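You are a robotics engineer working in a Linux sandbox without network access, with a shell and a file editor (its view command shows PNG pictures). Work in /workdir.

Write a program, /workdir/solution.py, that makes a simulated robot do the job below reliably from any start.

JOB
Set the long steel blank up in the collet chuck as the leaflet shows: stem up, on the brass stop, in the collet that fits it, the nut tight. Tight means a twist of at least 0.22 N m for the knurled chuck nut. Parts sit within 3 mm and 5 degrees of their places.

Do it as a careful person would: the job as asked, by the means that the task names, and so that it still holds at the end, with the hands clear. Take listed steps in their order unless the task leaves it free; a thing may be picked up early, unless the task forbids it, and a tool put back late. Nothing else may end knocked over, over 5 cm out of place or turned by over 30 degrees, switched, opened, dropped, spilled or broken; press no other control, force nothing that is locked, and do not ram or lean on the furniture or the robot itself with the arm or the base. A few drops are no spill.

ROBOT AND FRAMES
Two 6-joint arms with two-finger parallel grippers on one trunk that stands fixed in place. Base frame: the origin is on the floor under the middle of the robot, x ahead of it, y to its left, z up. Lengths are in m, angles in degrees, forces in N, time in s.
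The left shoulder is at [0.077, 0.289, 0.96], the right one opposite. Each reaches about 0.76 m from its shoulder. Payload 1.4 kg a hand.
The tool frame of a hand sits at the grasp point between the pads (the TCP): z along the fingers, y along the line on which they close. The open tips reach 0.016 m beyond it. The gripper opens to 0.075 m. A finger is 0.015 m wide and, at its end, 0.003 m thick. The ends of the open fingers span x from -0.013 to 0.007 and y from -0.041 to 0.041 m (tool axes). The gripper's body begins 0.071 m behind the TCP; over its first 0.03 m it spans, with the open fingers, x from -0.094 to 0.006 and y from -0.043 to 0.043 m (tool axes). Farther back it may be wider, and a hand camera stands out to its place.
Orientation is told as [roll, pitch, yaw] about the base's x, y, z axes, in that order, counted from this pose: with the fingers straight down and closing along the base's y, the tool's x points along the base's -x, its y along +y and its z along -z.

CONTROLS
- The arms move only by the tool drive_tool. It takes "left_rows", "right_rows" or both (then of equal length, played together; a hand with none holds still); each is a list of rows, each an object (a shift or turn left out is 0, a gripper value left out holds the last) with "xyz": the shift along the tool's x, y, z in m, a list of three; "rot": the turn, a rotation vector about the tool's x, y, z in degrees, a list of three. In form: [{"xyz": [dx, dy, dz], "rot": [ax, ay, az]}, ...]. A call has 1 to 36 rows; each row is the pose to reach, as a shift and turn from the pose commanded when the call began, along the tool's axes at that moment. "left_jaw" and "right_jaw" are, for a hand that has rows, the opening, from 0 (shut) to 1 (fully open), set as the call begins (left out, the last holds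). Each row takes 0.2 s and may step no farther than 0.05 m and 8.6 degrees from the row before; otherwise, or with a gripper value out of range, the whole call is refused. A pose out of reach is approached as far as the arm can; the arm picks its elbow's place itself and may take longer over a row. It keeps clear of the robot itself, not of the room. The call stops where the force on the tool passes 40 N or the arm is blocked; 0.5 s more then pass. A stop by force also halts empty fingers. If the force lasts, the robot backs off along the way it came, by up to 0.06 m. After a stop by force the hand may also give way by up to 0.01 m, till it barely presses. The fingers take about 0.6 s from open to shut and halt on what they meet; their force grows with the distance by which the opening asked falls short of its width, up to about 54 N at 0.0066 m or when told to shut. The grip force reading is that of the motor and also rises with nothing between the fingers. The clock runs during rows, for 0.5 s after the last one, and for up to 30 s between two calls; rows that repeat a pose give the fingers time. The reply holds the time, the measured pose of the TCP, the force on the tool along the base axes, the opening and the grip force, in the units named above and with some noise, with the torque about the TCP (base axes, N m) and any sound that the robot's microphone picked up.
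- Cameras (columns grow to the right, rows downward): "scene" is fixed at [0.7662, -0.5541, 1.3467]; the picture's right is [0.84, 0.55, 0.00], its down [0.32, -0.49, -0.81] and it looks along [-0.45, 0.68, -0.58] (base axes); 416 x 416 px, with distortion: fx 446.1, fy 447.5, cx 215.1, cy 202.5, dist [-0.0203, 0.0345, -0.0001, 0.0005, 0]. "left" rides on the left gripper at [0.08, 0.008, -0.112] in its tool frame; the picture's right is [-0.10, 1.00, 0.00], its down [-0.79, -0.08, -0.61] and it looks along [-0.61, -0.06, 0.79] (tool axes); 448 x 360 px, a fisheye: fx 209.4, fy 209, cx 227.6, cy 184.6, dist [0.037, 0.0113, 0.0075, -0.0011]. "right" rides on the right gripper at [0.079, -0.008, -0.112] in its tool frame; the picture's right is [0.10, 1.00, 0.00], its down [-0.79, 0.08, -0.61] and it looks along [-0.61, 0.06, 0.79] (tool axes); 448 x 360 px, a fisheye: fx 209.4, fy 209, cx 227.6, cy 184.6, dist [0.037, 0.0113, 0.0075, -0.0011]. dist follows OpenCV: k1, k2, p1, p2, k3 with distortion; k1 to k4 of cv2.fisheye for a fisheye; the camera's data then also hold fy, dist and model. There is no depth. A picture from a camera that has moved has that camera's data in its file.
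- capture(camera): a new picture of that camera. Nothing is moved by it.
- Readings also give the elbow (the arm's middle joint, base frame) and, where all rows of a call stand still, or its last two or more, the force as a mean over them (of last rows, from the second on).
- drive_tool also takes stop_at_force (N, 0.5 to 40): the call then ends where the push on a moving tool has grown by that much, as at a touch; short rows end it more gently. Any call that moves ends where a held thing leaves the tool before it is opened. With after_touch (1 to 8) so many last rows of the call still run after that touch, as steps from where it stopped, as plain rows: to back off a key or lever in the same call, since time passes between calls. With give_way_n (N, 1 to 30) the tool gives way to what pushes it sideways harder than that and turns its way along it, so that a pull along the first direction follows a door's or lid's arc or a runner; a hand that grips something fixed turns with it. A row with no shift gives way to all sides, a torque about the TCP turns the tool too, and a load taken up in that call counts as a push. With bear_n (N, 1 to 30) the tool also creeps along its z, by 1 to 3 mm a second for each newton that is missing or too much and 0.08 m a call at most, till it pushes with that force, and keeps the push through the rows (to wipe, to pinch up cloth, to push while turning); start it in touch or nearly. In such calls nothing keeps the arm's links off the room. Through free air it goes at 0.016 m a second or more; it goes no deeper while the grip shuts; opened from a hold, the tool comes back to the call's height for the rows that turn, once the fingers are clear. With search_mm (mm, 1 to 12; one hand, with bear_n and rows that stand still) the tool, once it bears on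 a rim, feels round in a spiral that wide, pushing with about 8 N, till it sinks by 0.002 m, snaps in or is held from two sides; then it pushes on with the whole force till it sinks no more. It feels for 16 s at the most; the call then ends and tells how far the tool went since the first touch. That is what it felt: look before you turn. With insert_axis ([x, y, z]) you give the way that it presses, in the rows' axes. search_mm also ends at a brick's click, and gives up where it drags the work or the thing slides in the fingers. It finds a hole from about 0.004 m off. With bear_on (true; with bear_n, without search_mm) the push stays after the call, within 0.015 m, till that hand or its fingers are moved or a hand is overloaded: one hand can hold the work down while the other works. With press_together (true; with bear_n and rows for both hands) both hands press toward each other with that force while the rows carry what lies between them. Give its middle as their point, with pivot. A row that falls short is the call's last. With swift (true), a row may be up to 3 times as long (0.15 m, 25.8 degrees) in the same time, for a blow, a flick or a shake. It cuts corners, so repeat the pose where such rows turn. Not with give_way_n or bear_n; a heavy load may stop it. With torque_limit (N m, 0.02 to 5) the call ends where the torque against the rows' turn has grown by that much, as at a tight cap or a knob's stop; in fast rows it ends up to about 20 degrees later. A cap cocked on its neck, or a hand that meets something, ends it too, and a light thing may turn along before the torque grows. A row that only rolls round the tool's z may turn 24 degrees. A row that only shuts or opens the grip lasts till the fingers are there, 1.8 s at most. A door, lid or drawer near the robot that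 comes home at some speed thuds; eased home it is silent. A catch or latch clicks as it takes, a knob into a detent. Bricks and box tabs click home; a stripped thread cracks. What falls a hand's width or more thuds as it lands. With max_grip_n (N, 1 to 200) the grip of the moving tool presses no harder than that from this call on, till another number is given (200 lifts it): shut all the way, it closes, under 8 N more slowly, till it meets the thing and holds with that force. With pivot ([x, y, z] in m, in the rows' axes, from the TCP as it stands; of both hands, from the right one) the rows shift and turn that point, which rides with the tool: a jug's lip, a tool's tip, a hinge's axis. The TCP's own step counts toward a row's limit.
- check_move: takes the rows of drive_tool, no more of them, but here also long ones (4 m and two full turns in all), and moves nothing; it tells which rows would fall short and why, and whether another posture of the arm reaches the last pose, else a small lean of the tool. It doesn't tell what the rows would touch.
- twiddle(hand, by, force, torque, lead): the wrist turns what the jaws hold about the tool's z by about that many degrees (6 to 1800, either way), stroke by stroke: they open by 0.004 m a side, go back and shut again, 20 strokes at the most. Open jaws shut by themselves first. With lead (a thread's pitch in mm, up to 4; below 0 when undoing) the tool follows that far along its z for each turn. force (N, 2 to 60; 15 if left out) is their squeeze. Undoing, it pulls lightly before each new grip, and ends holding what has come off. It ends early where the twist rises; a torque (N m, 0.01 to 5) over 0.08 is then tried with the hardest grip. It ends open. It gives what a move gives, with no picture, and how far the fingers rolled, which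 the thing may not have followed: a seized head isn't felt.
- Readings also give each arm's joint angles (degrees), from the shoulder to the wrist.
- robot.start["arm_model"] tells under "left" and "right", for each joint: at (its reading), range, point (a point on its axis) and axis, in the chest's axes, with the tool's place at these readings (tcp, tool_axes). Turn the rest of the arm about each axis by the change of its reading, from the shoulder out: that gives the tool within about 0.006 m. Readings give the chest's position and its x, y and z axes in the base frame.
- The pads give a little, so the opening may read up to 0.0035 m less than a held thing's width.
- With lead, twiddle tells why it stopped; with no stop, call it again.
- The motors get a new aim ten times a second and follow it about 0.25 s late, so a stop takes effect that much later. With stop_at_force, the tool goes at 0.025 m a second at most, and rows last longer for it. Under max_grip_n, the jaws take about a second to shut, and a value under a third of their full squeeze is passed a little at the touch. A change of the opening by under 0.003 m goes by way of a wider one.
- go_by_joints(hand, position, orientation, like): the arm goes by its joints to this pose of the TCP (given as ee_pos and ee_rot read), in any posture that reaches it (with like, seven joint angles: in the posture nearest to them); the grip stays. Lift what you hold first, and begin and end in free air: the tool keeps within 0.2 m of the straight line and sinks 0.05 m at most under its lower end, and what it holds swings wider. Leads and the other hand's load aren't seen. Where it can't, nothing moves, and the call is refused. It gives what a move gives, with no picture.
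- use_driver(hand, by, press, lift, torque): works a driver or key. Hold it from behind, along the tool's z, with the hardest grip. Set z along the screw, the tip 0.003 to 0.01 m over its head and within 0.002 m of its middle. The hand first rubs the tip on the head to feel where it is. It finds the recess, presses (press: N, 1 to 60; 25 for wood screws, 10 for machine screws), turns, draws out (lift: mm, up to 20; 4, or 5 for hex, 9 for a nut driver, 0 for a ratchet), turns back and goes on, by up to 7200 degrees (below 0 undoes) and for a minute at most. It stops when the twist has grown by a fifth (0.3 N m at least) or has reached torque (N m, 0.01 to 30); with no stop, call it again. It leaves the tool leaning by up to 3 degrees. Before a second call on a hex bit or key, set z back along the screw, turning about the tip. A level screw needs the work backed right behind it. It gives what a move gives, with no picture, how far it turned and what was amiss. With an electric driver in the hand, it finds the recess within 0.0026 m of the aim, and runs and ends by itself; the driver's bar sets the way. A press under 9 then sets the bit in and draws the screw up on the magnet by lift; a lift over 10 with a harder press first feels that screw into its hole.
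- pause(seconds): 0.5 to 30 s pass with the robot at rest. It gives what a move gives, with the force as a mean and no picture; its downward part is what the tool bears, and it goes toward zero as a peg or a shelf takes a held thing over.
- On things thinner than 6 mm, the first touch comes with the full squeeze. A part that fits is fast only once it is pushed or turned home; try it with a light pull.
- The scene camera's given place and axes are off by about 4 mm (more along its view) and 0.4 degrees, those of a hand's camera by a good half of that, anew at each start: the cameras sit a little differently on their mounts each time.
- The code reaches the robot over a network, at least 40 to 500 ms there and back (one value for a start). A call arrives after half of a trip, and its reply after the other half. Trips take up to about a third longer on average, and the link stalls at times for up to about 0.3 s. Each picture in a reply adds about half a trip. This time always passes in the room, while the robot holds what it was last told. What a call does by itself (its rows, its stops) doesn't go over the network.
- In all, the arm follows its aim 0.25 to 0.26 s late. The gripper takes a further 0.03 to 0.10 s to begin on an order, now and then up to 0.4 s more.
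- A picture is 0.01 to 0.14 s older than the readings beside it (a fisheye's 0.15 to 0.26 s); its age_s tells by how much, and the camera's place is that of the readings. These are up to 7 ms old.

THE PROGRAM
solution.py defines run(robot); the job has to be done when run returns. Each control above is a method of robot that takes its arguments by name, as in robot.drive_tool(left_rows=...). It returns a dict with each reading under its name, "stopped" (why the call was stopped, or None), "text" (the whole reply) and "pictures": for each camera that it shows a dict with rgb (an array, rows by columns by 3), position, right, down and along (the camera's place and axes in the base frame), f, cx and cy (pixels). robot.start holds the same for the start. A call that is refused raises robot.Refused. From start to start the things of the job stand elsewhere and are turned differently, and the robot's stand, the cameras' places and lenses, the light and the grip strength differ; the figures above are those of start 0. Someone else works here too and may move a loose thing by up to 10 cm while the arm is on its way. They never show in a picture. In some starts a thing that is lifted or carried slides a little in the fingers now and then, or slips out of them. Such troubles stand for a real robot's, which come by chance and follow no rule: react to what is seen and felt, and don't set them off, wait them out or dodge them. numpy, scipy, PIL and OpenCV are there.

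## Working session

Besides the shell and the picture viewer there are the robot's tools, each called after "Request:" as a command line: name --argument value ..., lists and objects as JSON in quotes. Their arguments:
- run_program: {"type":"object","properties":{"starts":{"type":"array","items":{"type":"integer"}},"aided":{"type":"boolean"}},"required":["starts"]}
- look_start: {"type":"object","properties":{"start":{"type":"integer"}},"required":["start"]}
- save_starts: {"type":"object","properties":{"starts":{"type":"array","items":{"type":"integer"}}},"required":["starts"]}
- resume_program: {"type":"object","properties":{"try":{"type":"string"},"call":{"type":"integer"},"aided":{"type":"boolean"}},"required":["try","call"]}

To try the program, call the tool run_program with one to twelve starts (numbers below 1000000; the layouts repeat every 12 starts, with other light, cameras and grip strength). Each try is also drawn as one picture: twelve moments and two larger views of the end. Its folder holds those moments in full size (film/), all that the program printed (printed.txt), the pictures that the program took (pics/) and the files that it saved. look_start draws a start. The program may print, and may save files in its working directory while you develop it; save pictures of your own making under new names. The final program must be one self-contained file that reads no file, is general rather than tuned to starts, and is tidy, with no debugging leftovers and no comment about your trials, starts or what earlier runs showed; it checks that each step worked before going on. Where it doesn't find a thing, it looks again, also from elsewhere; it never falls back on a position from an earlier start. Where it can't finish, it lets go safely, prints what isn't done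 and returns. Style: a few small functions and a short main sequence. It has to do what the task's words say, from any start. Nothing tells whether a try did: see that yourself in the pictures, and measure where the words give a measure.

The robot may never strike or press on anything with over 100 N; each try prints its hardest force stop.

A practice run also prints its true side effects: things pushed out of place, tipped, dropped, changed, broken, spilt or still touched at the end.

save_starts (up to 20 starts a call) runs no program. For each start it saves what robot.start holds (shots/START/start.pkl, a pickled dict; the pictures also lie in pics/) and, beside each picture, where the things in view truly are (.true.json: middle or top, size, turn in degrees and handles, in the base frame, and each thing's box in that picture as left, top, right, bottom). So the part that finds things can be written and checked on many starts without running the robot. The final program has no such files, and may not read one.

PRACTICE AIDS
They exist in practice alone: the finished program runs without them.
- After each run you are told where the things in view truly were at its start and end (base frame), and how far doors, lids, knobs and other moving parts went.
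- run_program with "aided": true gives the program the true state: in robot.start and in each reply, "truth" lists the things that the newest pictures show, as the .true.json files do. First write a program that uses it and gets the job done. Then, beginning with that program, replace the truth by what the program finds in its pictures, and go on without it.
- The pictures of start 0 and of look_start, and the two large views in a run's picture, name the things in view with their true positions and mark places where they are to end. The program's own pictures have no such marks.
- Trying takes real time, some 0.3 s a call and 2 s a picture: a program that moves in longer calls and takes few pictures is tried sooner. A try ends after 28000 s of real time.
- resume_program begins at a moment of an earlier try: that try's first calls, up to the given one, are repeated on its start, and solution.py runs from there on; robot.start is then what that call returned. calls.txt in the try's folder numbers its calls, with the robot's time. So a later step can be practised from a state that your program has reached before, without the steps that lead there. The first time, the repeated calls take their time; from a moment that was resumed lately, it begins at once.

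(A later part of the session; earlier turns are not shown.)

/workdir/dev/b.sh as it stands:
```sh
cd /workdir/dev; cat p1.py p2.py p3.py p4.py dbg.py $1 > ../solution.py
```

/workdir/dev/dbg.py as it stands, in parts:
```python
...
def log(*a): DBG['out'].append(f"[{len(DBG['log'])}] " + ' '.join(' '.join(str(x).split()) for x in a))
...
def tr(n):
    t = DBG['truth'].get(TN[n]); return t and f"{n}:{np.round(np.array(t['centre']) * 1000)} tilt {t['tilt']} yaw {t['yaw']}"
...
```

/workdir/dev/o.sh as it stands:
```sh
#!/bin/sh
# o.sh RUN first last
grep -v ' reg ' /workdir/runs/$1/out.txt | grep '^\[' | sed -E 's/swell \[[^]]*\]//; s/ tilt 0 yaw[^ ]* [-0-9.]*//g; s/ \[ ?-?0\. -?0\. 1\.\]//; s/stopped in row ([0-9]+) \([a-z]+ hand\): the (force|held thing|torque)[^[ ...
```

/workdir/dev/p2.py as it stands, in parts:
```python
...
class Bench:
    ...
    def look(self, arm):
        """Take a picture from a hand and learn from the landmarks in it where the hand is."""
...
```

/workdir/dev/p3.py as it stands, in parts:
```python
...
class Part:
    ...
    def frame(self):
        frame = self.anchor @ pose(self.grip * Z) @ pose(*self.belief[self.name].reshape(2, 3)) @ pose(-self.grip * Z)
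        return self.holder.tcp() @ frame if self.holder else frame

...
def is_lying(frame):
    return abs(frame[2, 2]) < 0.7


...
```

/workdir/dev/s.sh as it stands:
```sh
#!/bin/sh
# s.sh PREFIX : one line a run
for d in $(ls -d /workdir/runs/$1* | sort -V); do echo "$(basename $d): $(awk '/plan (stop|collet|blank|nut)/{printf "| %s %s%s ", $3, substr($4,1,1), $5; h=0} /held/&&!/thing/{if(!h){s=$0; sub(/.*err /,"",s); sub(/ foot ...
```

```bash
cd /workdir/dev && for a in "032_start74 165 205" "032_start75 140 166" "032_start79 134 160" "032_start69 220 236"; do echo == $a; sh o.sh $a | grep -v ' per \| miss ' | sed -E 's/blank:.*//; s/mid \[[^]]*\]//' | cut -c1-120; done
```

```text
== 032_start74 165 205
[168] fit blank 0.8  d [ -0.2 -0.1 -11.5 0.2 0.5]  
[168] fit blank 0.68  d [-0.3 -0.2 -1.2 0.3 0.2]  
[168] SLID
[168] held blank err [-1. -2. 1.2] tilt 0.3 1 foot [-0.9 -0.9 94.7]
[171] fit blank 0.83  d [ 0.8 0. 0.1 0.1 -0.6]  
[171] fit blank 0.85  d [ 0.5 0. 0.2 0.1 -0.5]  
[171] held blank err [-1.5 -1.4 2. ] tilt 0.4 1 foot [-0.3 1.1 91.5]
[174] fit blank 0.89  d [ 0.8 0. 0.1 0.1 -0.7]  
[174] fit blank 0.89  d [ 0.5 0. 0.2 0.1 -0.5]  
[174] held blank err [-0.5 -2.4 2. ] tilt 0.4 1 foot [ 0.8 0.2 91.5]
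[175] ! drive_tool STOP(6 force) 
[175] insert True [ 6.02 4.88 87.32] [-1.1 -0.8 -1.4]
[178] fit blank 0.84  d [-0.1 0. -0.2 -0.2 -0.1]  
[178] fit blank 0.78  d [-0.8 -0. -0. 0.1 1. ]  
[178] TURNED 10.41568367052245
[178] fit blank 0.84  d [-0.1 0. -0.2 -0.2 -0.3]  
[178] fit blank 0.86  d [-0. 0. -0.2 -0.2 -0.1]  
[178] held blank err [-0.7 -1.1 1.4] tilt 12.2 8 foot [-11.5 -10.6 105.9]
[181] fit blank 0.8  d [-2. -0.1 -0.3 -0.3 1.3]  
[181] fit blank 0.78  d [-0.2 0.1 -0.2 -0.1 0.1]  
[181] held blank err [-1.2 -2.4 1.2] tilt 0.9 4 foot [-1.7 -1.5 88.7]
[184] fit blank 0.85  d [ 0. 0. -0.1 -0.2 -0.2]  
[184] fit blank 0.84  d [ 0.1 0. -0.1 -0.2 -0.2]  
[184] held blank err [-1.2 -1.7 1.2] tilt 0.2 4 foot [ 1.7 1.6 92.7]
[187] fit blank 0.8  d [-0.4 0. -0.2 -0.2 0.1]  
[187] fit blank 0.84  d [ 0.2 0. -0.1 -0.2 -0.2]  
[187] held blank err [-1.2 -1.6 1.2] tilt 0.2 4 foot [ 0.7 0.7 92.7]
[188] ! drive_tool STOP(14 force) 
[188] insert True [18.43 15.79 76.44] [-1.2 -1.3 -0.5]
[191] fit blank 0.57  d [-0.4 0.1 0.4 -0.6 -0.5]  
[191] fit blank 0.75  d [-0.8 0.1 -1.1 0. 0.5]  
[191] fit blank 0.78  d [-0.8 0.1 -1.5 0. 0.6]  
[191] fit blank 0.79  d [-0.7 0.1 -1.3 0.1 0.5]  
[191] held blank err [ 0.2 0.3 -0.2] tilt 1.7 6 foot [ -4.8 -4.1 102.3]
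[194] fit blank 0.74  d [-0.9 0.1 -1.7 0.1 0.6]  
[194] fit blank 0.78  d [-0.6 0.1 -1.5 0.1 0.5]  
[194] held blank err [ 0.4 0.3 -1.1] tilt 0.4 5 foot [ 1.2 1.5 91.4]
[197] fit blank 0.8  d [-1.2 0.1 -1.4 0.1 0.7]  
[197] fit blank 0.8  d [-0.8 0.1 -1. 0.1 0.6]  
[197] held blank err [ 0.5 -0.7 0.2] tilt 0.5 5 foot [ 1.2 1.6 91.7]
[198] insert False [ 1.58 2.01 53.96] [-2.8 -1.1 3.6]
[200] truth stop:[395. 9. 755.] collet:[395. 9. 788.] 
[203] fit blank 0.71  d [ 0.2 -0.2 0.7 0.6 0.2]  
[203] seated? blank 0.7
[203] plan nut left 0 [0.27 0.01] [-20.44 68.64 51.72 61.78 -1.04 -10.42] roll 0 spare 18 
== 032_start75 140 166
[141] fit blank 0.74  d [ 0.5 1.9 -0.1 -0.1 -0. ]  
[141] conform blank 0.0 [ 0.5 1.9 -0.1 -0.1 -0. ]
[142] width 10.9
[147] fit blank 0.68  d [-1.1 0.1 0.1 -0. 0.9]  
[147] fit blank 0.68  d [-0.5 0.1 -0.1 0. 0.5]  
[147] held blank err [-0.9 0.7 -0. ] tilt 0.5 1 foot [ -0.9 0.4 106.5]
[150] fit blank 0.73  d [-0. -0. 0.1 0. -0.1]  
[150] fit blank 0.72  d [ 0.1 -0. 0.1 0. -0.1]  
[150] held blank err [-1. 0.4 -0.7] tilt 0.5 0 foot [ 0.4 -0.3 90.8]
[151] ! drive_tool STOP(5 force) 
[151] insert True [-0.05 -0.1 81.01] [ 0.4 -0.3 -1.1]
[154] fit blank 0.64  d [-0.1 0. -0.1 0.1 -0.1]  
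[154] fit blank 0.64  d [-0. 0. -0.1 0.1 -0. ]  
[154] held blank err [-1.2 0.2 -0. ] tilt 0.5 0 foot [ 2.2 -1.6 105.5]
[157] fit blank 0.66  d [-0.4 0. -0.9 0. 0.1]  
[157] fit blank 0.66  d [-0.4 0. -0.8 0. 0.2]  
[157] held blank err [-1.4 -0.2 -0.3] tilt 0.2 0 foot [-0.5 0.2 92.2]
[158] insert False [-0.5 0.53 53.07] [-0.3 0.1 0.4]
[160] truth stop:[395. 10. 755.] collet:[395. 9. 788.] 
[163] fit blank 0.74  d [-0.1 -0.1 -1.1 -0. -0. ]  
[163] seated? blank -1.1
[163] plan nut left 0 [0.14 0.12] [-29.47 71.29 45.48 61.42 -1.02 -40.26] roll 0 spare 18 
== 032_start79 134 160
[135] fit blank 0.78  d [ 0.2 -0.2 1.1 -0.2 -0.1]  
[135] fit blank 0.79  d [ 0.2 -0.2 0.9 -0.2 -0.1]  
[135] held blank err [-0.3 -1.3 0.4] tilt 0.4 1 foot [ 0. 0.9 107.9]
[138] fit blank 0.75  d [-0. -0.3 1.1 -0.2 0.1]  
[138] fit blank 0.76  d [ 0.1 -0.2 1. -0.2 0.1]  
[138] held blank err [-1. -1.6 1. ] tilt 0.4 0 foot [-1.1 0.4 91.5]
[141] fit blank 0.73  d [-0.2 -0.3 1.1 -0.2 0.1]  
[141] fit blank 0.78  d [ 0.1 -0.3 1. -0.2 0.1]  
[141] held blank err [-0.8 -1.2 1.2] tilt 0.4 0 foot [-0.9 -0.1 91.7]
[144] fit blank 0.76  d [-0.1 -0.3 1. -0.2 -0. ]  
[144] fit blank 0.74  d [ 0. -0.3 0.9 -0.2 0.1]  
[144] held blank err [-0.8 -1.6 1.1] tilt 0.3 0 foot [ 0.1 0.5 91.6]
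[145] ! drive_tool STOP(5 force) 
[145] insert True [-0.61 -0.95 84.17] [-2.5 -1.9 -0.6]
[148] fit blank 0.77  d [-0. -0.2 1.2 -0.1 0. ]  
[148] fit blank 0.78  d [ 0.1 -0.2 1. -0.1 0. ]  
[148] held blank err [-0.7 -1.1 1.7] tilt 0.5 0 foot [ 0.5 0.5 104.2]
[151] fit blank 0.84  d [-1. -0.3 1.1 -0.1 1.2]  
[151] fit blank 0.78  d [-0.3 -0.2 0.8 -0.1 0.5]  
[151] held blank err [-1.3 -1.9 0.4] tilt 0.4 0 foot [ 0.5 0.4 93.9]
[154] fit blank 0.8  d [ 0.1 -0.2 1.2 -0.1 0.3]  
[154] fit blank 0.84  d [ 0.1 -0.2 1. -0.1 0.1]  
[154] held blank err [-0.8 -1.4 1.1] tilt 0.2 0 foot [ 0.2 0.1 91.6]
[155] insert False [ 0.11 -0.52 52.6 ] [0.5 0.6 0.3]
[157] truth stop:[395. 9. 755.] collet:[396. 9. 788.] 
[160] fit blank 0.76  d [ 0.4 -0.3 1.2 0.6 0.2]  
[160] seated? blank 1.2
[160] plan nut left 0 [0.03 0.03] [-20.32 59.06 70.84 48.53 -2.99 -18.33] roll 0 spare 18 
== 032_start69 220 236
[223] fit blank 0.61  d [ 0.1 0.3 -10.3 0.2 0.4]  
[223] fit blank 0.5  d [-0.6 0.2 -3. 0.2 -0.3]  
[223] SLID
[223] held blank err [-1.4 2.7 0.1] tilt 0.4 1 foot [-0.4 1.4 97.6]
[226] fit blank 0.63  d [ 0.1 -0. 0.2 0.1 -0.2]  
[226] fit blank 0.64  d [ 0.1 -0. 0.1 0.1 -0.1]  
[226] held blank err [-1.9 2.6 0.7] tilt 0.2 1 foot [ 0.2 0.1 92.2]
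[227] insert False [-1. 1.36 50.86] [-1.2 0.5 1.6]
[229] truth stop:[395. 9. 755.] collet:[395. 9. 788.] 
[232] fit blank 0.61  d [ 0.4 0.5 -0.6 -0. 0. ]  
[232] seated? blank -0.6
[232] plan nut right 50 [5.13 1.79] [24.17 81.56 36.95 11.57 -3.92 -5.05] roll 0 spare 18 
```

Request:
run_program --starts '[76,52,81,82]' --aided true

```text
start 76: the program ran to its end; ended at 513 s after 267 calls; force stops 0; side effects: none; picture: runs/033_start76/film.png
truly, at the start (base frame, m): depth stop middle [0.571, 0.103, 0.735], turned 8.0 degrees; red-ringed collet middle [0.568, 0.183, 0.738], turned 120.0 degrees; long steel blank middle [0.624, -0.027, 0.772], turned -106.0 degrees; knurled chuck nut middle [0.433, 0.183, 0.738], turned 116.0 degrees; yellow-ringed collet middle [0.478, 0.287, 0.748], turned -90.0 degrees; round nozzle middle [0.475, -0.137, 0.746], turned -90.0 degrees; two-way branch middle [0.475, -0.209, 0.752], turned -90.0 degrees; collet board middle [0.54, 0.287, 0.729], turned -90.0 degrees; blue-ringed collet middle [0.602, 0.287, 0.748], turned -90.0 degrees; hose board middle [0.52, -0.173, 0.73], turned -90.0 degrees; coolant valve fitting middle [0.56, -0.137, 0.759], turned -90.0 degrees; chuck parts board middle [0.561, -0.009, 0.732], turned -106.0 degrees; short hose piece middle [0.565, -0.209, 0.751], turned -90.0 degrees
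truly, at the end (base frame, m): long steel blank middle [0.486, 0.127, 0.812], turned -106.0 degrees; knurled chuck nut middle [0.486, 0.127, 0.797], turned 113.0 degrees; yellow-ringed collet middle [0.478, 0.287, 0.748], turned -90.0 degrees; two-way branch middle [0.475, -0.209, 0.752], turned -90.0 degrees
the collet is not where it was
The nut went down by 4.4 mm and bore 0.55 N m.

start 52: the program ran to its end; ended at 462 s after 271 calls; force stops 0; side effects: none; picture: runs/033_start52/film.png
truly, at the start (base frame, m): depth stop middle [0.571, 0.103, 0.735], turned 8.0 degrees; red-ringed collet middle [0.568, 0.183, 0.738], turned 120.0 degrees; long steel blank middle [0.624, -0.027, 0.772], turned -106.0 degrees; knurled chuck nut middle [0.433, 0.183, 0.738], turned 116.0 degrees; yellow-ringed collet middle [0.478, 0.287, 0.748], turned -90.0 degrees; collet board middle [0.54, 0.287, 0.729], turned -90.0 degrees; round nozzle middle [0.475, -0.137, 0.746], turned -90.0 degrees; blue-ringed collet middle [0.602, 0.287, 0.748], turned -90.0 degrees; two-way branch middle [0.475, -0.209, 0.752], turned -90.0 degrees; hose board middle [0.52, -0.173, 0.73], turned -90.0 degrees; coolant valve fitting middle [0.56, -0.137, 0.759], turned -90.0 degrees; chuck parts board middle [0.561, -0.009, 0.732], turned -106.0 degrees; short hose piece middle [0.565, -0.209, 0.751], turned -90.0 degrees; collet chuck leaflet middle [0.764, 0.122, 0.867], turned -87.0 degrees
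truly, at the end (base frame, m): long steel blank middle [0.486, 0.128, 0.812], turned -92.0 degrees; knurled chuck nut middle [0.486, 0.127, 0.796], turned 52.0 degrees; yellow-ringed collet middle [0.478, 0.287, 0.748], turned -90.0 degrees; two-way branch middle [0.475, -0.209, 0.752], turned -90.0 degrees
The nut went down by 4.6 mm and bore 0.38 N m.

start 81: the program ran to its end; ended at 550 s after 311 calls; force stops 0; side effects: none; picture: runs/033_start81/film.png
truly, at the start (base frame, m): depth stop middle [0.494, 0.047, 0.735], turned -75.0 degrees; red-ringed collet middle [0.395, 0.13, 0.738], turned 58.0 degrees; long steel blank middle [0.587, 0.039, 0.772], turned -43.0 degrees; knurled chuck nut middle [0.685, -0.032, 0.733], turned 93.0 degrees; yellow-ringed collet middle [0.276, 0.117, 0.748], turned -45.0 degrees; blue-ringed collet middle [0.364, 0.204, 0.748], turned -45.0 degrees; collet board middle [0.32, 0.161, 0.729], turned -45.0 degrees; chuck parts board middle [0.542, -0.01, 0.732], turned -43.0 degrees; collet chuck leaflet middle [0.598, 0.213, 0.867], turned -44.0 degrees; round nozzle middle [0.574, -0.185, 0.746], turned -45.0 degrees; coolant valve fitting middle [0.634, -0.125, 0.759], turned -45.0 degrees; two-way branch middle [0.625, -0.236, 0.752], turned -45.0 degrees; hose board middle [0.631, -0.179, 0.73], turned -45.0 degrees; short hose piece middle [0.689, -0.173, 0.751], turned -45.0 degrees
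truly, at the end (base frame, m): red-ringed collet middle [0.395, 0.009, 0.788], turned -5.0 degrees; long steel blank middle [0.395, 0.009, 0.812], turned -53.0 degrees; knurled chuck nut middle [0.395, 0.009, 0.797], turned 89.0 degrees; blue-ringed collet middle [0.364, 0.204, 0.748], turned -45.0 degrees; yellow-ringed collet middle [0.276, 0.117, 0.748], turned -45.0 degrees; collet board middle [0.32, 0.161, 0.729], turned -45.0 degrees
the stop is not where it was
The nut went down by 4.5 mm and bore 0.61 N m.

start 82: the program ran to its end; ended at 443 s after 250 calls; force stops 0; side effects: none; picture: runs/033_start82/film.png
truly, at the start (base frame, m): depth stop middle [0.43, 0.167, 0.735], turned -132.0 degrees; red-ringed collet middle [0.479, 0.205, 0.738], turned -130.0 degrees; long steel blank middle [0.563, 0.055, 0.772], turned -25.0 degrees; knurled chuck nut middle [0.679, -0.024, 0.733], turned -113.0 degrees; yellow-ringed collet middle [0.277, 0.117, 0.748], turned -45.0 degrees; blue-ringed collet middle [0.364, 0.204, 0.748], turned -45.0 degrees; collet board middle [0.32, 0.16, 0.729], turned -45.0 degrees; collet chuck leaflet middle [0.601, 0.215, 0.867], turned -45.0 degrees; chuck parts board middle [0.535, -0.004, 0.732], turned -25.0 degrees; round nozzle middle [0.574, -0.185, 0.746], turned -45.0 degrees
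truly, at the end (base frame, m): red-ringed collet middle [0.395, 0.009, 0.788], turned -133.0 degrees; long steel blank middle [0.395, 0.009, 0.812], turned -36.0 degrees; knurled chuck nut middle [0.395, 0.009, 0.797], turned -118.0 degrees; blue-ringed collet middle [0.364, 0.204, 0.748], turned -45.0 degrees; yellow-ringed collet middle [0.277, 0.117, 0.748], turned -45.0 degrees; collet board middle [0.32, 0.16, 0.729], turned -45.0 degrees
The nut went down by 5.4 mm and bore 0.61 N m.
```

```bash
cd /workdir/dev && sh s.sh 033; cat inj.py
```

```text
033_start52: | stop l20 [0.7 1.1 0.7] tilt 0.4 1 | collet l15 [-0.1 1.3 0.7] tilt 0.7 0 | blank r40 [ 0.6 -1.4 -0.1] tilt 0.5 0 ![151] BLOCK[151] | nut l10 [ 0.8 0.8 -0.1] tilt 0.7 1 
033_start76: | stop l20 [0.8 0.8 0.4] tilt 0.2 0 | collet l15 LOST[67] | collet l20 [-0. 0.2 -0.4] tilt 0.2 1 | blank r40 [ 0.7 -0.6 0.2] tilt 0.2 1 | nut l10 [0.5 0.8 1.3] tilt 0.7 0 
033_start81: | stop l5 LOST[39] | stop l5 | stop l15 [-1. 1. -0.7] tilt 0.6 0 | collet l0 [-0.1 1.4 1.2] tilt 0.5 1 | blank l30 [-1.4 2.1 -0.4] tilt 0.3 1 ![162] BLOCK[162] | nut r50 [-1.1 0.6 0.8] tilt 0.5 0 ![242] BLOCK[242] 
033_start82: | stop l0 [-0.5 0.2 0. ] tilt 0.3 0 | collet l0 [-0. 0.2 -0. ] tilt 0.3 1 | blank l20 [-0.5 0.4 0.3] tilt 0.2 1 | nut r50 [ 0.8 0.6 -0.4] tilt 0.2 1 


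# ---- drops put in for practice
_travel, _seat = travel, seat
def travel(bench, arm, goal, width=None):
    if arm.held and arm.held.name in DBG['drop']:
        DBG['drop'].remove(arm.held.name); way = route(bench, arm, goal, 0); k = min(DBG['rng'].integers(1, 12), len(way) - 1)
        arm.drive(way[:k]); part, arm.held = arm.held, None
        arm.drive(way[k:k + 2], 2 * part.radius + 0.006); log('DROP', part.name, part.foot() * 1000); arm.held = part
        arm.drive([arm.tcp()], 0)
    _travel(bench, arm, goal, width)
def seat(bench, part):
    if 'drop' not in DBG or part.name == 'stop':
        DBG['rng'] = np.random.default_rng(int(bench.robot.start['pictures']['left']['rgb'].sum())); DBG['drop'] = list(DROPS); DBG['failed'] = 0
    try: _seat(bench, part)
    except Trouble as e:
        print('FAIL', e); log('FAIL', e)
        if bench.arm.held: put_down(bench)
        DBG['failed'] = 1
_is_seated = is_seated
def is_seated(bench, part):
    near = norm((part.foot() - bench.chuck(part.drop))) < 0.008
    return _is_seated(bench, part) or DBG['failed'] and near
def tighten(bench, nut): pass
DROPS = ('stop', 'collet', 'blank', 'nut')
```

```bash
cd /workdir/dev && for r in 033_start52 032_start74 032_start72 032_start80; do echo == $r; grep ' stroke ' ../runs/$r/out.txt | tail -5; done; sh o.sh 033_start81 30 100 | grep -v ' per \| miss \| conform\| spot\|fit_views' | grep 'stop\|LOST\|width' | sed -E 's/mid \[[^]]*\]//' | cut -c1-130 | awk '!/^\[(30|51)\] fit/' | head -40
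```

```text
== 033_start52
[234] stroke 143 67.2 0.0407 [] [0.04 0.39 0.06] [ 7.7 -3.6 3. ]
[240] stroke 143 66.2 0.0414 [] [-0.12 -0.03 0.06] [ 2.6 -1.3 2.2]
[246] stroke 144 66.0 0.0413 [] [0.01 0.35 0. ] [ 5.2 -3.7 1.6]
[252] stroke 142 65.6 0.0402 [] [0. 0.65 0.15] [ 8.7 -4.2 2.1]
[263] stroke 27 65.1 0.0411 [0.18 0.24 0.38 0.35 0.38] [0.23 0.23 0.38] [-2.8 -0.3 0.4]
== 032_start74
[273] stroke 143 69.5 0.0413 [] [0.17 0.43 0.09] [ 4.6 -5.6 3.1]
[279] stroke 143 68.9 0.0413 [] [-0.15 -0.34 -0.08] [-5.4 6.3 -0.2]
[285] stroke 143 68.2 0.0413 [] [-0.18 -0.23 0.09] [-3.6 4.4 0.3]
[291] stroke 142 67.5 0.0406 [] [-0.29 -0.38 0.14] [ 4. -1. -0.7]
[304] stroke 29 66.7 0.0414 [0.22 0.31 0.29 0.32 0.39 0.34 0.39] [0.16 0.05 0.39] [-2. 1.7 0.3]
== 032_start72
[303] stroke 143 67.8 0.0406 [] [-0.01 -0.33 -0.02] [ 1.7 -3.4 0.5]
[309] stroke 143 67.3 0.0408 [] [0.1 0.1 0.05] [ 6.3 -4.7 -0.4]
[315] stroke 143 66.8 0.0415 [] [-0.25 -0.34 0.08] [-6.3 5.6 2. ]
[321] stroke 142 66.0 0.0414 [] [-0.19 -0.47 0.06] [-6.4 6.2 0.1]
[333] stroke 32 65.8 0.0404 [0.19 0.24 0.26 0.38 0.39 0.41] [0.25 0.07 0.41] [-3.7 2.1 0.3]
== 032_start80
[261] stroke 143 67.9 0.0413 [] [0.19 0.27 0.06] [ 5.3 -5.3 -0.9]
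[267] stroke 143 66.8 0.0403 [] [-0.26 -0.22 0.07] [ 1.4 -2.2 2.4]
[273] stroke 143 66.8 0.0407 [] [-0.02 -0.04 0.06] [ 3.2 -2.6 1. ]
[279] stroke 142 66.2 0.0413 [] [0.2 0.24 0.25] [ 4.2 -6.4 1.3]
[292] stroke 40 65.6 0.0403 [0.18 0.23 0.31 0.28 0.34 0.4 0.41] [-0.02 0.06 0.41] [-1.7 3. 0.5]
[32] fit stop 0.89  d [ 0. 1. -0.2 -1.3 -0.9]  stop:[494. 47. 735.]
[32] fit stop 0.86  d [ 0.6 -0.1 -1.3 -1.1 -0.2]  stop:[494. 47. 735.]
[32] fit stop 0.71  d [-0.1 -0.7 -0.5 -1. -0.9]  stop:[494. 47. 735.]
[32] fit stop 0.96  d [-0.5 0.2 0.3 -0.9 -0.6]  stop:[494. 47. 735.]
[32] fit stop 0.96  d [-0.5 0.3 0.3 -0.9 -0.7]  stop:[494. 47. 735.]
[32] fit stop 0.96  d [ 0.5 1.3 -0.1 -0.8 -0.6]  stop:[494. 47. 735.]
[32] fit stop 0.79  d [-0.4 -0. 0.7 -0.9 -0.6]  stop:[494. 47. 735.]
[32] fit stop 0.93  d [ 0. 1. 0. -0.9 -0.3]  stop:[494. 47. 735.]
[32] fit stop 0.93  d [ 0.5 -0.2 -1.1 -0.9 0.2]  stop:[494. 47. 735.]
[32] fit stop 0.71  d [-0.1 -0.7 -0.4 -0.8 -0.4]  stop:[494. 47. 735.]
[32] fit stop 0.96  d [-0.5 0.2 0.3 -0.8 -0.3]  stop:[494. 47. 735.]
[32] fit stop 0.96  d [-0.5 0.2 0.3 -0.8 -0.5]  stop:[494. 47. 735.]
[32] fit stop 0.96  d [ 0.5 1.2 -0.1 -0.8 -0.4]  stop:[494. 47. 735.]
[32] fit stop 0.83  d [-0.4 -0. 0.7 -0.8 -0.4]  stop:[494. 47. 735.]
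[32] locate stop 0.92 [499.7 48. 735.5] stop:[494. 47. 735.]
[32] plan stop left 5 [0.65 0.32] [-32.46 71.38 43.12 65.84 -5.77 -61.14] roll 0 spare 18 
[36] fit stop 0.92  d [-1.3 -0.3 0.6 -0.2 -0.1]  stop:[494. 47. 735.]
[39] LOST the stop is not where it was
[39] truth stop:[537. 83. 735.] collet:[395. 130. 738.] blank:[587. 39. 772.] nut:[685. -32. 733.]
[50] fit stop 0.92  d [ -0.1 -0.3 1.7 -13.7 -7.6]  stop:[537. 83. 735.]
[50] fit stop 0.65  d [ -0.1 -0.5 0.5 -13.6 -8.2]  stop:[537. 83. 735.]
[50] fit stop 0.52  d [ -0.2 -0.2 -0.1 -13.5 -7.8]  stop:[537. 83. 735.]
[50] fit stop 0.45  d [ -0.3 -0.2 -0.2 -13.3 -7.6]  stop:[537. 83. 735.]
[50] fit stop 0.92  d [ -0. -0.5 1.2 -13.5 -7.6]  stop:[537. 83. 735.]
[50] fit stop 0.65  d [ 0. -0.5 0.4 -13.6 -8.4]  stop:[537. 83. 735.]
[50] fit stop 0.55  d [ -0.2 -0.2 -0.1 -13.4 -7.5]  stop:[537. 83. 735.]
[50] fit stop 0.45  d [ -0.4 -0.1 -0.2 -13.1 -7.2]  stop:[537. 83. 735.]
[50] locate stop 0.57 [543. 82.6 735. ] [-0.13 0.23 0.97] stop:[537. 83. 735.]
[50] plan stop left 5 [0.38 0.04] [-21.37 65.25 56.46 43.6 -12. -10.87] roll -5 spare 18 
[53] fit stop 0.96  d [-1.5 0.8 0.2 -5.1 -3.9]  stop:[537. 83. 735.]
[56] fit stop 0.97  d [-0.5 -0.1 0.7 -0.2 -0.1]  stop:[537. 83. 735.]
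[59] fit stop 1.0  d [-0.7 -0.1 0.3 -0.1 -0. ]  stop:[537. 83. 735.]
[62] fit stop 1.0  d [-0.8 -0. 0.3 -0.1 -0. ]  stop:[537. 83. 735.]
[65] fit stop 0.94  d [-0.7 -0.1 0.2 -0.1 -0. ]  stop:[537. 83. 735.]
[65] plan stop left 15 [1.1 0.1] [-23.61 68. 50.9 48.76 -5.14 -9.95] roll 0 spare 18 
[68] fit stop 0.93  d [-0.4 -0.1 0.2 -0.1 -0. ]  stop:[537. 83. 735.]
[71] fit stop 1.0  d [-0.6 -0.2 0.1 -0.1 -0. ]  stop:[537. 83. 735.]
[74] fit stop 0.97  d [-0.3 -0.1 0.4 -0. -0. ]  stop:[537. 83. 735.]
[77] fit stop 0.98  d [-0.5 -0.1 0.7 -0. 0. ]  stop:[537. 83. 735.]
[80] fit stop 0.98  d [-0.5 -0. 0.7 -0. 0. ]  stop:[537. 83. 735.]
```

```bash
cd /workdir/dev && python - <<'E'
import re,glob,numpy as np
R=[]
for f in sorted(glob.glob('../runs/0[23]*/out.txt')):
    S=re.findall(r'stroke (-?\d+) \S+ \S+ \[([^]]*)\] \[([^]]*)\] \[([^]]*)\]',open(f).read())
    if not S or f[8:11]<'027': continue
    run=[float(s[2].split()[2]) for s in S if not s[1]]; tw=[float(x) for s in S for x in s[1].split()]
    if not tw: continue
    last=[float(x) for x in S[-1][3].split()]
    R.append((np.mean(sorted(tw)[-3:])-np.median(run),f[8:20],np.median(run),tw,last))
for r in sorted(R)[:10]+sorted(R)[-3:]: print('%.2f'%r[0],*r[1:])
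print(len(R),np.percentile([r[2] for r in R],[0,10,50,90,100]))
E
```

```text
0.28 028_start40/ 0.07 [0.14, 0.22, 0.34, 0.35, 0.35] [-3.3, 2.7, -1.5]
0.30 028_start38/ 0.07 [0.19, 0.32, 0.31, 0.31, 0.36, 0.36, 0.31, 0.31, 0.27, 0.35, 0.38, 0.36] [-2.2, 3.9, -0.5]
0.30 028_start47/ 0.07 [0.14, 0.26, 0.35, 0.37, 0.31, 0.39] [-3.6, 1.2, 0.1]
0.30 027_start27/ 0.065 [0.19, 0.24, 0.31, 0.35, 0.34, 0.41] [-6.0, 4.8, 0.6]
0.30 032_start74/ 0.07 [0.22, 0.31, 0.29, 0.32, 0.39, 0.34, 0.39] [-2.0, 1.7, 0.3]
0.31 029_start51/ 0.05 [0.2, 0.36, 0.34, 0.37] [0.5, -0.6, -0.7]
0.31 028_start37/ 0.07 [0.2, 0.18, 0.23, 0.28, 0.35, 0.36, 0.33, 0.43] [2.5, -0.6, 2.2]
0.31 028_start46/ 0.06 [0.18, 0.31, 0.38, 0.35, 0.38] [-1.1, 0.6, 1.2]
0.31 033_start52/ 0.06 [0.18, 0.24, 0.38, 0.35, 0.38] [-2.8, -0.3, 0.4]
0.31 027_start34/ 0.065 [0.21, 0.26, 0.33, 0.39, 0.35, 0.39] [-1.9, -3.1, -0.7]
0.49 033_start82/ 0.04 [0.23, 0.42, 0.56, 0.61] [2.0, 2.9, 0.8]
0.50 029_start43/ 0.06 [0.18, 0.38, 0.59, 0.71] [6.4, -4.6, 0.4]
0.53 028_start42/ 0.05 [0.28, 0.51, 0.6, 0.62] [-0.9, 0.2, 0.3]
47 [0.03 0.05 0.06 0.07 0.09]
```

```bash
cd /workdir/dev && cp inj.py inj3.py && cat >> inj3.py <<'E'
_is_gripping, _roll_clear, _is_bare = is_gripping, roll_clear, is_bare
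def is_gripping(arm, part):
    if is_lying(part.frame()) and not getattr(part, 'forced', 0):
        part.forced = 1; return False
    return _is_gripping(arm, part)
def is_bare(bench, places):
    r = _is_bare(bench, places)
    return np.array([True, False]) if r.shape == (2,) and r.all() else r
def roll_clear(bench, arm, part):
    log('BEFORE', tr(part.name)); _roll_clear(bench, arm, part); bench.look(arm); log('AFTER', tr(part.name))
E
sh b.sh inj3.py
```

```text
(no output)
```

Request:
run_program --starts '[83,84,85,86,87,88,89,90]' --aided true

```text
start 83: the program ran to its end; ended at 1382 s after 683 calls; force stops 0; side effects: cc collet on the floor; cc nut was dropped, not set down; cc collet was dropped, not set down; picture: runs/034_start83/film.png
truly, at the start (base frame, m): depth stop middle [0.487, 0.136, 0.735], turned -63.0 degrees; red-ringed collet middle [0.561, 0.156, 0.738], turned -172.0 degrees; long steel blank middle [0.654, -0.087, 0.772], turned -84.0 degrees; knurled chuck nut middle [0.604, 0.038, 0.733], turned -17.0 degrees; yellow-ringed collet middle [0.478, 0.237, 0.748], turned -90.0 degrees; round nozzle middle [0.475, -0.187, 0.746], turned -90.0 degrees; two-way branch middle [0.475, -0.259, 0.752], turned -90.0 degrees; collet board middle [0.54, 0.237, 0.729], turned -90.0 degrees; coolant valve fitting middle [0.56, -0.187, 0.759], turned -90.0 degrees; hose board middle [0.52, -0.223, 0.73], turned -90.0 degrees; blue-ringed collet middle [0.602, 0.237, 0.748], turned -90.0 degrees; chuck parts board middle [0.588, -0.094, 0.732], turned -84.0 degrees; short hose piece middle [0.565, -0.259, 0.751], turned -90.0 degrees
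truly, at the end (base frame, m): depth stop middle [0.486, 0.077, 0.755], turned -87.0 degrees; red-ringed collet middle [0.659, 0.847, 0.011], turned -48.0 degrees; long steel blank middle [0.654, -0.087, 0.772], turned -84.0 degrees; knurled chuck nut middle [0.46, -0.032, 0.741], turned 120.0 degrees; two-way branch middle [0.475, -0.259, 0.752], turned -90.0 degrees; yellow-ringed collet middle [0.479, 0.239, 0.748], turned -90.0 degrees; round nozzle middle [0.475, -0.187, 0.746], turned -90.0 degrees
the stop slipped out of the fingers
the fingers did not get the stop
the fingers did not get the stop
the collet is not where it was
the collet slipped out of the fingers
the fingers did not get the collet
the collet slipped out of the fingers
FAIL the collet was not found
FAIL the blank is out of reach
the nut slipped out of the fingers
the nut slipped out of the fingers
the nut slipped out of the fingers
the fingers did not get the nut
the nut is not where it was
FAIL the arm was stopped on its way (out of reach)

start 84: the program ran to its end; ended at 797 s after 437 calls; force stops 0; side effects: none; picture: runs/034_start84/film.png
truly, at the start (base frame, m): depth stop middle [0.583, -0.093, 0.735], turned 144.0 degrees; red-ringed collet middle [0.455, 0.123, 0.738], turned -141.0 degrees; long steel blank middle [0.579, -0.004, 0.772], turned -38.0 degrees; knurled chuck nut middle [0.489, 0.046, 0.733], turned 11.0 degrees; yellow-ringed collet middle [0.277, 0.117, 0.748], turned -45.0 degrees; blue-ringed collet middle [0.364, 0.204, 0.748], turned -45.0 degrees; collet board middle [0.32, 0.16, 0.729], turned -45.0 degrees; collet chuck leaflet middle [0.606, 0.169, 0.867], turned -42.0 degrees; chuck parts board middle [0.538, -0.055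, 0.732], turned -38.0 degrees; round nozzle middle [0.574, -0.185, 0.746], turned -45.0 degrees; coolant valve fitting middle [0.634, -0.125, 0.759], turned -45.0 degrees; two-way branch middle [0.625, -0.236, 0.752], turned -45.0 degrees
truly, at the end (base frame, m): long steel blank middle [0.395, 0.009, 0.812], turned -25.0 degrees; knurled chuck nut middle [0.395, 0.009, 0.801], turned 1.0 degrees; blue-ringed collet middle [0.364, 0.204, 0.748], turned -45.0 degrees; yellow-ringed collet middle [0.276, 0.116, 0.748], turned -45.0 degrees; collet board middle [0.32, 0.16, 0.729], turned -45.0 degrees
the stop slipped out of the fingers
the fingers did not get the stop
the stop slipped out of the fingers
the fingers did not get the stop
the collet slipped out of the fingers
the blank slipped out of the fingers
the nut slipped out of the fingers

start 85: the program ran to its end; ended at 1512 s after 848 calls; force stops 1, the hardest at 43 N; side effects: none; picture: runs/034_start85/film.png
truly, at the start (base frame, m): depth stop middle [0.46, 0.155, 0.735], turned 83.0 degrees; red-ringed collet middle [0.499, 0.024, 0.738], turned 103.0 degrees; long steel blank middle [0.602, -0.036, 0.772], turned -47.0 degrees; knurled chuck nut middle [0.577, 0.071, 0.733], turned -178.0 degrees; yellow-ringed collet middle [0.277, 0.117, 0.748], turned -45.0 degrees; blue-ringed collet middle [0.364, 0.204, 0.748], turned -45.0 degrees; collet board middle [0.32, 0.16, 0.729], turned -45.0 degrees; collet chuck leaflet middle [0.601, 0.215, 0.867], turned -45.0 degrees; chuck parts board middle [0.554, -0.081, 0.732], turned -47.0 degrees; round nozzle middle [0.574, -0.185, 0.746], turned -45.0 degrees; coolant valve fitting middle [0.634, -0.125, 0.759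], turned -45.0 degrees; two-way branch middle [0.625, -0.236, 0.752], turned -45.0 degrees; hose board middle [0.631, -0.179, 0.73], turned -45.0 degrees; short hose piece middle [0.689, -0.173, 0.751], turned -45.0 degrees
truly, at the end (base frame, m): red-ringed collet middle [0.395, 0.009, 0.788], turned 104.0 degrees; long steel blank middle [0.395, 0.009, 0.812], turned -144.0 degrees; knurled chuck nut middle [0.46, -0.087, 0.74], turned -179.0 degrees; blue-ringed collet middle [0.364, 0.205, 0.748], turned -45.0 degrees; yellow-ringed collet middle [0.276, 0.117, 0.748], turned -45.0 degrees; collet board middle [0.32, 0.161, 0.729], turned -45.0 degrees
the stop slipped out of the fingers
the fingers did not get the stop
the stop is not where it was
the collet slipped out of the fingers
the blank slipped out of the fingers
the fingers did not get the blank
the nut slipped out of the fingers
the nut is not where it was
the nut is not where it was
the nut is not where it was
the nut is not where it was
the fingers did not get the nut
the nut is not where it was
FAIL the nut could not be brought to the chuck

start 86: the program ran to its end; ended at 784 s after 393 calls; force stops 0; side effects: none; picture: runs/034_start86/film.png
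truly, at the start (base frame, m): depth stop middle [0.395, -0.088, 0.735], turned -100.0 degrees; red-ringed collet middle [0.499, -0.007, 0.738], turned -52.0 degrees; long steel blank middle [0.622, 0.001, 0.772], turned -41.0 degrees; knurled chuck nut middle [0.488, 0.143, 0.733], turned -172.0 degrees; yellow-ringed collet middle [0.277, 0.117, 0.748], turned -45.0 degrees; collet board middle [0.32, 0.16, 0.729], turned -45.0 degrees; blue-ringed collet middle [0.364, 0.204, 0.748], turned -45.0 degrees; round nozzle middle [0.574, -0.185, 0.746], turned -45.0 degrees; chuck parts board middle [0.578, -0.049, 0.732], turned -41.0 degrees; collet chuck leaflet middle [0.606, 0.218, 0.867], turned -46.0 degrees; coolant valve fitting middle [0.634, -0.125, 0.759], turned -45.0 degrees; two-way branch middle [0.625, -0.236, 0.752], turned -45.0 degrees; hose board middle [0.631, -0.179, 0.73], turned -45.0 degrees
truly, at the end (base frame, m): long steel blank middle [0.395, 0.009, 0.812], turned -33.0 degrees; knurled chuck nut middle [0.395, 0.009, 0.801], turned -133.0 degrees; blue-ringed collet middle [0.364, 0.204, 0.748], turned -45.0 degrees; yellow-ringed collet middle [0.277, 0.117, 0.748], turned -45.0 degrees; collet board middle [0.32, 0.16, 0.729], turned -45.0 degrees
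the stop slipped out of the fingers
the collet slipped out of the fingers
the fingers did not get the collet
the blank slipped out of the fingers
the nut slipped out of the fingers

start 87: the program ran to its end; ended at 1109 s after 637 calls; force stops 0; side effects: none; picture: runs/034_start87/film.png
truly, at the start (base frame, m): depth stop middle [0.69, -0.039, 0.735], turned 109.0 degrees; red-ringed collet middle [0.408, 0.145, 0.738], turned -157.0 degrees; long steel blank middle [0.593, -0.019, 0.772], turned -45.0 degrees; knurled chuck nut middle [0.503, 0.086, 0.733], turned 49.0 degrees; yellow-ringed collet middle [0.277, 0.117, 0.748], turned -45.0 degrees; blue-ringed collet middle [0.364, 0.204, 0.748], turned -45.0 degrees; collet board middle [0.32, 0.16, 0.729], turned -45.0 degrees; collet chuck leaflet middle [0.608, 0.178, 0.867], turned -47.0 degrees; chuck parts board middle [0.547, -0.066, 0.732], turned -45.0 degrees; round nozzle middle [0.574, -0.185, 0.746], turned -45.0 degrees; coolant valve fitting middle [0.634, -0.125, 0.759], turned -45.0 degrees; two-way branch middle [0.625, -0.236, 0.752], turned -45.0 degrees; hose board middle [0.631, -0.179, 0.73], turned -45.0 degrees
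truly, at the end (base frame, m): depth stop middle [0.719, -0.073, 0.728], turned 123.0 degrees; red-ringed collet middle [0.395, 0.009, 0.784], turned -105.0 degrees; long steel blank middle [0.395, 0.009, 0.783], turned 69.0 degrees; knurled chuck nut middle [0.395, 0.009, 0.801], turned 89.0 degrees; blue-ringed collet middle [0.367, 0.207, 0.748], turned -45.0 degrees; collet board middle [0.323, 0.163, 0.729], turned -45.0 degrees; yellow-ringed collet middle [0.28, 0.119, 0.748], turned -45.0 degrees
the stop slipped out of the fingers
FAIL the stop is out of reach
the collet is not where it was
the collet slipped out of the fingers
the fingers did not get the collet
the fingers did not get the collet
the blank slipped out of the fingers
the fingers did not get the blank
the nut slipped out of the fingers

start 88: the program ran to its end; ended at 1082 s after 583 calls; force stops 0; side effects: none; picture: runs/034_start88/film.png
truly, at the start (base frame, m): depth stop middle [0.571, 0.103, 0.735], turned 8.0 degrees; red-ringed collet middle [0.568, 0.183, 0.738], turned 120.0 degrees; long steel blank middle [0.624, -0.027, 0.772], turned -106.0 degrees; knurled chuck nut middle [0.433, 0.183, 0.738], turned 116.0 degrees; round nozzle middle [0.475, -0.137, 0.746], turned -90.0 degrees; two-way branch middle [0.475, -0.209, 0.752], turned -90.0 degrees; hose board middle [0.52, -0.173, 0.73], turned -90.0 degrees; coolant valve fitting middle [0.56, -0.137, 0.759], turned -90.0 degrees; chuck parts board middle [0.561, -0.009, 0.732], turned -106.0 degrees; short hose piece middle [0.565, -0.209, 0.751], turned -90.0 degrees; yellow-ringed collet middle [0.478, 0.287, 0.748], turned -90.0 degrees
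truly, at the end (base frame, m): red-ringed collet middle [0.486, 0.127, 0.788], turned 73.0 degrees; long steel blank middle [0.486, 0.127, 0.812], turned 94.0 degrees; yellow-ringed collet middle [0.478, 0.287, 0.748], turned -90.0 degrees; two-way branch middle [0.475, -0.209, 0.752], turned -90.0 degrees
the stop slipped out of the fingers
the fingers did not get the stop
the collet slipped out of the fingers
the collet slipped out of the fingers
the fingers did not get the collet
the blank slipped out of the fingers
the fingers did not get the blank
the nut slipped out of the fingers
FAIL the nut was not found

start 89: the program ran to its end; ended at 1094 s after 615 calls; force stops 0; side effects: none; picture: runs/034_start89/film.png
truly, at the start (base frame, m): depth stop middle [0.447, -0.056, 0.735], turned -14.0 degrees; red-ringed collet middle [0.407, 0.113, 0.738], turned -1.0 degrees; long steel blank middle [0.575, -0.02, 0.772], turned -41.0 degrees; knurled chuck nut middle [0.469, 0.085, 0.733], turned 123.0 degrees; blue-ringed collet middle [0.364, 0.204, 0.748], turned -45.0 degrees; yellow-ringed collet middle [0.277, 0.117, 0.748], turned -45.0 degrees; collet board middle [0.32, 0.16, 0.729], turned -45.0 degrees; collet chuck leaflet middle [0.623, 0.191, 0.867], turned -45.0 degrees; chuck parts board middle [0.532, -0.071, 0.732], turned -41.0 degrees; round nozzle middle [0.574, -0.185, 0.746], turned -45.0 degrees; coolant valve fitting middle [0.634, -0.125, 0.759], turned -45.0 degrees; two-way branch middle [0.625, -0.236, 0.752], turned -45.0 degrees; hose board middle [0.631, -0.179, 0.73], turned -45.0 degrees; short hose piece middle [0.689, -0.173, 0.751], turned -45.0 degrees
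truly, at the end (base frame, m): long steel blank middle [0.396, 0.01, 0.812], turned 6.0 degrees; knurled chuck nut middle [0.395, 0.009, 0.801], turned 113.0 degrees; blue-ringed collet middle [0.364, 0.204, 0.748], turned -45.0 degrees; collet board middle [0.32, 0.161, 0.729], turned -45.0 degrees; yellow-ringed collet middle [0.276, 0.117, 0.748], turned -45.0 degrees
the stop is not where it was
the stop slipped out of the fingers
the fingers did not get the stop
the collet slipped out of the fingers
the fingers did not get the collet
the blank slipped out of the fingers
the fingers did not get the blank
the nut slipped out of the fingers

start 90: the program ran to its end; ended at 982 s after 510 calls; force stops 0; side effects: none; picture: runs/034_start90/film.png
truly, at the start (base frame, m): depth stop middle [0.423, 0.444, 0.735], turned 109.0 degrees; red-ringed collet middle [0.427, 0.238, 0.738], turned -17.0 degrees; long steel blank middle [0.573, 0.371, 0.772], turned -38.0 degrees; knurled chuck nut middle [0.266, 0.356, 0.733], turned -50.0 degrees; yellow-ringed collet middle [0.241, 0.435, 0.748], turned -45.0 degrees; collet board middle [0.285, 0.479, 0.729], turned -45.0 degrees; blue-ringed collet middle [0.329, 0.523, 0.748], turned -45.0 degrees; round nozzle middle [0.539, 0.133, 0.746], turned -45.0 degrees; two-way branch middle [0.59, 0.082, 0.752], turned -45.0 degrees; chuck parts board middle [0.533, 0.319, 0.732], turned -38.0 degrees; hose board middle [0.596, 0.139, 0.73], turned -45.0 degrees; collet chuck leaflet middle [0.565, 0.533, 0.867], turned -45.0 degrees; coolant valve fitting middle [0.599, 0.193, 0.759], turned -45.0 degrees; short hose piece middle [0.653, 0.146, 0.751], turned -45.0 degrees
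truly, at the end (base frame, m): long steel blank middle [0.36, 0.327, 0.812], turned -45.0 degrees; knurled chuck nut middle [0.36, 0.327, 0.801], turned 45.0 degrees; yellow-ringed collet middle [0.241, 0.435, 0.748], turned -45.0 degrees; collet board middle [0.285, 0.479, 0.729], turned -45.0 degrees; blue-ringed collet middle [0.329, 0.523, 0.748], turned -45.0 degrees; collet chuck leaflet middle [0.565, 0.533, 0.867], turned -45.0 degrees; chuck parts board middle [0.533, 0.319, 0.732], turned -38.0 degrees
the stop slipped out of the fingers
the fingers did not get the stop
the collet slipped out of the fingers
the fingers did not get the collet
the blank slipped out of the fingers
the blank slipped out of the fingers
the nut slipped out of the fingers
the fingers did not get the nut
the nut slipped out of the fingers
```

```bash
cd /workdir/dev && sh b.sh; grep -H 'BEFORE\|AFTER\|ROLL\|FAIL\|Traceback' ../runs/034*/out.txt | sed 's/.*start//; s/.out.txt//' | cut -c1-120
```

```text
83:[104] BEFORE stop:[478. 192. 734.] tilt 119 yaw 120.0
83:[113] ROLL [-0.99 -0.13 0. ] [-15.2 9.49 -8.23]
83:[114] ROLLED [-0.99 -0.13 0. ] [-23.69 9.39 -12.76]
83:[117] AFTER stop:[475. 191. 733.] tilt 116 yaw 67.0
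83:[153] BEFORE stop:[454. 174. 728.] tilt 90 yaw 19.0
83:[162] ROLL [-0.96 -0.29 0. ] [ 1.38 0.06 -5.96]
83:[163] ROLLED [-0.96 -0.29 0. ] [-22.17 -6.66 -9.35]
83:[166] AFTER stop:[451. 173. 728.] tilt 90 yaw 23.0
83:[293] BEFORE collet:[549. 69. 731.] tilt 82 yaw -67.0
83:[302] ROLL [ 0.71 -0.7 -0. ] [-0.7 1.69 -4.51]
83:[303] ROLLED [ 0.71 -0.7 -0. ] [ 27.08 -23.41 -5.69]
83:[306] AFTER collet:[549. 69. 731.] tilt 82 yaw -67.0
83:[399] FAIL the collet was not found
83:[399] FAIL the blank is out of reach
83:[573] BEFORE nut:[452. -21. 740.] tilt 90 yaw 61.0
83:[582] ROLL [-0.49 -0.87 0. ] [ 1.31 2.44 -1.68]
83:[583] ROLLED [-0.49 -0.87 0. ] [-30.69 -49.59 -5.58]
83:[586] AFTER nut:[447. -30. 740.] tilt 90 yaw 61.0
83:[673] FAIL the arm was stopped on its way (out of reach)
84:[109] BEFORE stop:[608. -87. 728.] tilt 90 yaw -7.0
84:[118] ROLL [ 0.99 -0.15 0. ] [ 0.14 0.8 -0.22]
84:[119] ROLLED [ 0.99 -0.15 0. ] [18.22 5.36 -3.88]
84:[122] AFTER stop:[611. -83. 728.] tilt 90 yaw -10.0
84:[180] BEFORE stop:[300. 57. 728.] tilt 90 yaw 0.0
84:[189] ROLL [ 1. -0.03 0. ] [-2.03 -5.16 -1.14]
84:[190] ROLLED [ 1. -0.03 0. ] [21.98 -2.39 -5.64]
84:[193] AFTER stop:[293. 51. 728.] tilt 90 yaw -179.0
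85:[84] BEFORE stop:[468. 142. 728.] tilt 90 yaw 19.0
85:[93] ROLL [ 0.94 0.35 -0. ] [-2. -1.73 -1.14]
85:[94] ROLLED [ 0.94 0.35 -0. ] [18.32 4.23 -7.34]
85:[97] AFTER stop:[506. 153. 728.] tilt 90 yaw 19.0
85:[334] BEFORE blank:[434. -36. 726.] tilt 90 yaw 132.0
85:[343] ROLL [ 0.66 -0.75 -0. ] [-1.34 1.61 -4.11]
85:[344] ROLLED [ 0.66 -0.75 -0. ] [10.44 -9.84 -6.71]
85:[347] AFTER blank:[449. -47. 726.] tilt 90 yaw 149.0
85:[794] BEFORE nut:[463. -87. 741.] tilt 90 yaw -179.0
85:[803] ROLL [ 1. -0.01 0. ] [-1.14 -0.27 -0.97]
85:[804] ROLLED [ 1. -0.01 0. ] [ 53.72 2.43 -10.87]
85:[807] AFTER nut:[460. -87. 740.] tilt 90 yaw -179.0
85:[845] FAIL the nut could not be brought to the chuck
86:[188] BEFORE collet:[608. 106. 731.] tilt 82 yaw -47.0
86:[197] ROLL [-0.67 0.74 0. ] [ 2.58 -1.06 -1.09]
86:[198] ROLLED [-0.67 0.74 0. ] [-23.15 24.81 -8.47]
86:[201] AFTER collet:[607. 114. 731.] tilt 82 yaw -49.0
87:[120] FAIL the stop is out of reach
87:[187] BEFORE collet:[575. 29. 731.] tilt 82 yaw -44.0
87:[196] ROLL [ 0.86 -0.51 0. ] [-1.15 1.57 -3.5 ]
87:[197] ROLLED [ 0.86 -0.51 0. ] [ 33.03 -18.97 -5.44]
87:[200] AFTER collet:[573. 29. 731.] tilt 82 yaw -50.0
87:[288] BEFORE collet:[394. 143. 731.] tilt 82 yaw 129.0
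87:[297] ROLL [ 0.43 -0.9 -0. ] [-1.58 2.22 -2.99]
87:[298] ROLLED [ 0.43 -0.9 -0. ] [ 13.13 -31.91 -7.46]
87:[301] AFTER collet:[399. 148. 731.] tilt 82 yaw 133.0
87:[404] BEFORE blank:[469. 46. 726.] tilt 90 yaw -134.0
87:[413] ROLL [ 0.7 0.72 -0. ] [ 3.28 -4.96 0.41]
87:[414] ROLLED [ 0.7 0.72 -0. ] [11.6 7.75 -5.26]
87:[417] AFTER blank:[466. 32. 726.] tilt 90 yaw -134.0
88:[79] BEFORE stop:[626. 45. 728.] tilt 90 yaw 47.0
88:[88] ROLL [ 0.68 0.73 -0. ] [ 1.57 -3.67 0.32]
88:[89] ROLLED [ 0.68 0.73 -0. ] [14.88 12.5 -7.32]
88:[92] AFTER stop:[631. 44. 728.] tilt 90 yaw 49.0
88:[227] BEFORE collet:[547. 160. 731.] tilt 82 yaw -53.0
88:[236] ROLL [ 0.06 -1. 0. ] [ 2.05 -0.01 -0.19]
88:[237] ROLLED [ 0.06 -1. 0. ] [ -0.87 -28.44 -7.49]
88:[240] AFTER collet:[548. 157. 731.] tilt 82 yaw 73.0
88:[431] BEFORE blank:[596. 63. 726.] tilt 90 yaw -176.0
88:[440] ROLL [ 0.96 -0.27 0. ] [-0.26 -1.8 -0.26]
88:[441] ROLLED [ 0.96 -0.27 0. ] [ 5.71 -3.04 -8.7 ]
88:[444] AFTER blank:[588. 62. 726.] tilt 90 yaw 14.0
88:[580] FAIL the nut was not found
89:[128] BEFORE stop:[558. 71. 728.] tilt 90 yaw -41.0
89:[137] ROLL [-0.74 0.68 0. ] [ 2.23 -1.49 -4.36]
89:[138] ROLLED [-0.74 0.68 0. ] [-15.95 13.33 -9.87]
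89:[141] AFTER stop:[546. 88. 728.] tilt 90 yaw -65.0
89:[288] BEFORE collet:[421. 156. 731.] tilt 82 yaw 88.0
89:[297] ROLL [-0.06 -1. 0. ] [1.64 2.79 0.36]
89:[298] ROLLED [-0.06 -1. 0. ] [ -0.68 -37.23 -7.71]
89:[301] AFTER collet:[419. 147. 731.] tilt 82 yaw 128.0
89:[434] BEFORE blank:[624. 11. 730.] tilt 101 yaw -66.0
89:[443] ROLL [ 0.49 -0.87 0. ] [ 1.05 3.46 -0.64]
89:[444] ROLLED [ 0.49 -0.87 0. ] [ 7.08 -10.77 -5.4 ]
89:[447] AFTER blank:[624. 12. 730.] tilt 101 yaw -66.0
90:[76] BEFORE stop:[421. 467. 728.] tilt 90 yaw -174.0
90:[85] ROLL [ 0.99 0.11 -0. ] [-2.68 0.97 -0.75]
90:[86] ROLLED [ 0.99 0.11 -0. ] [22.77 4.6 -6.78]
90:[89] AFTER stop:[426. 468. 728.] tilt 90 yaw -163.0
90:[176] BEFORE collet:[422. 287. 731.] tilt 81 yaw -130.0
90:[185] ROLL [-0.78 -0.62 0. ] [ 2.2 1.7 -2.23]
90:[186] ROLLED [-0.78 -0.62 0. ] [-28.94 -19.41 -8.07]
90:[189] AFTER collet:[417. 286. 731.] tilt 81 yaw -29.0
90:[378] BEFORE nut:[348. 433. 741.] tilt 90 yaw 159.0
90:[387] ROLL [ 0.94 -0.34 0. ] [-2.29 1.42 -1.74]
90:[388] ROLLED [ 0.94 -0.34 0. ] [ 57.78 -19.19 -6.39]
90:[391] AFTER nut:[361. 428. 740.] tilt 90 yaw -21.0
```

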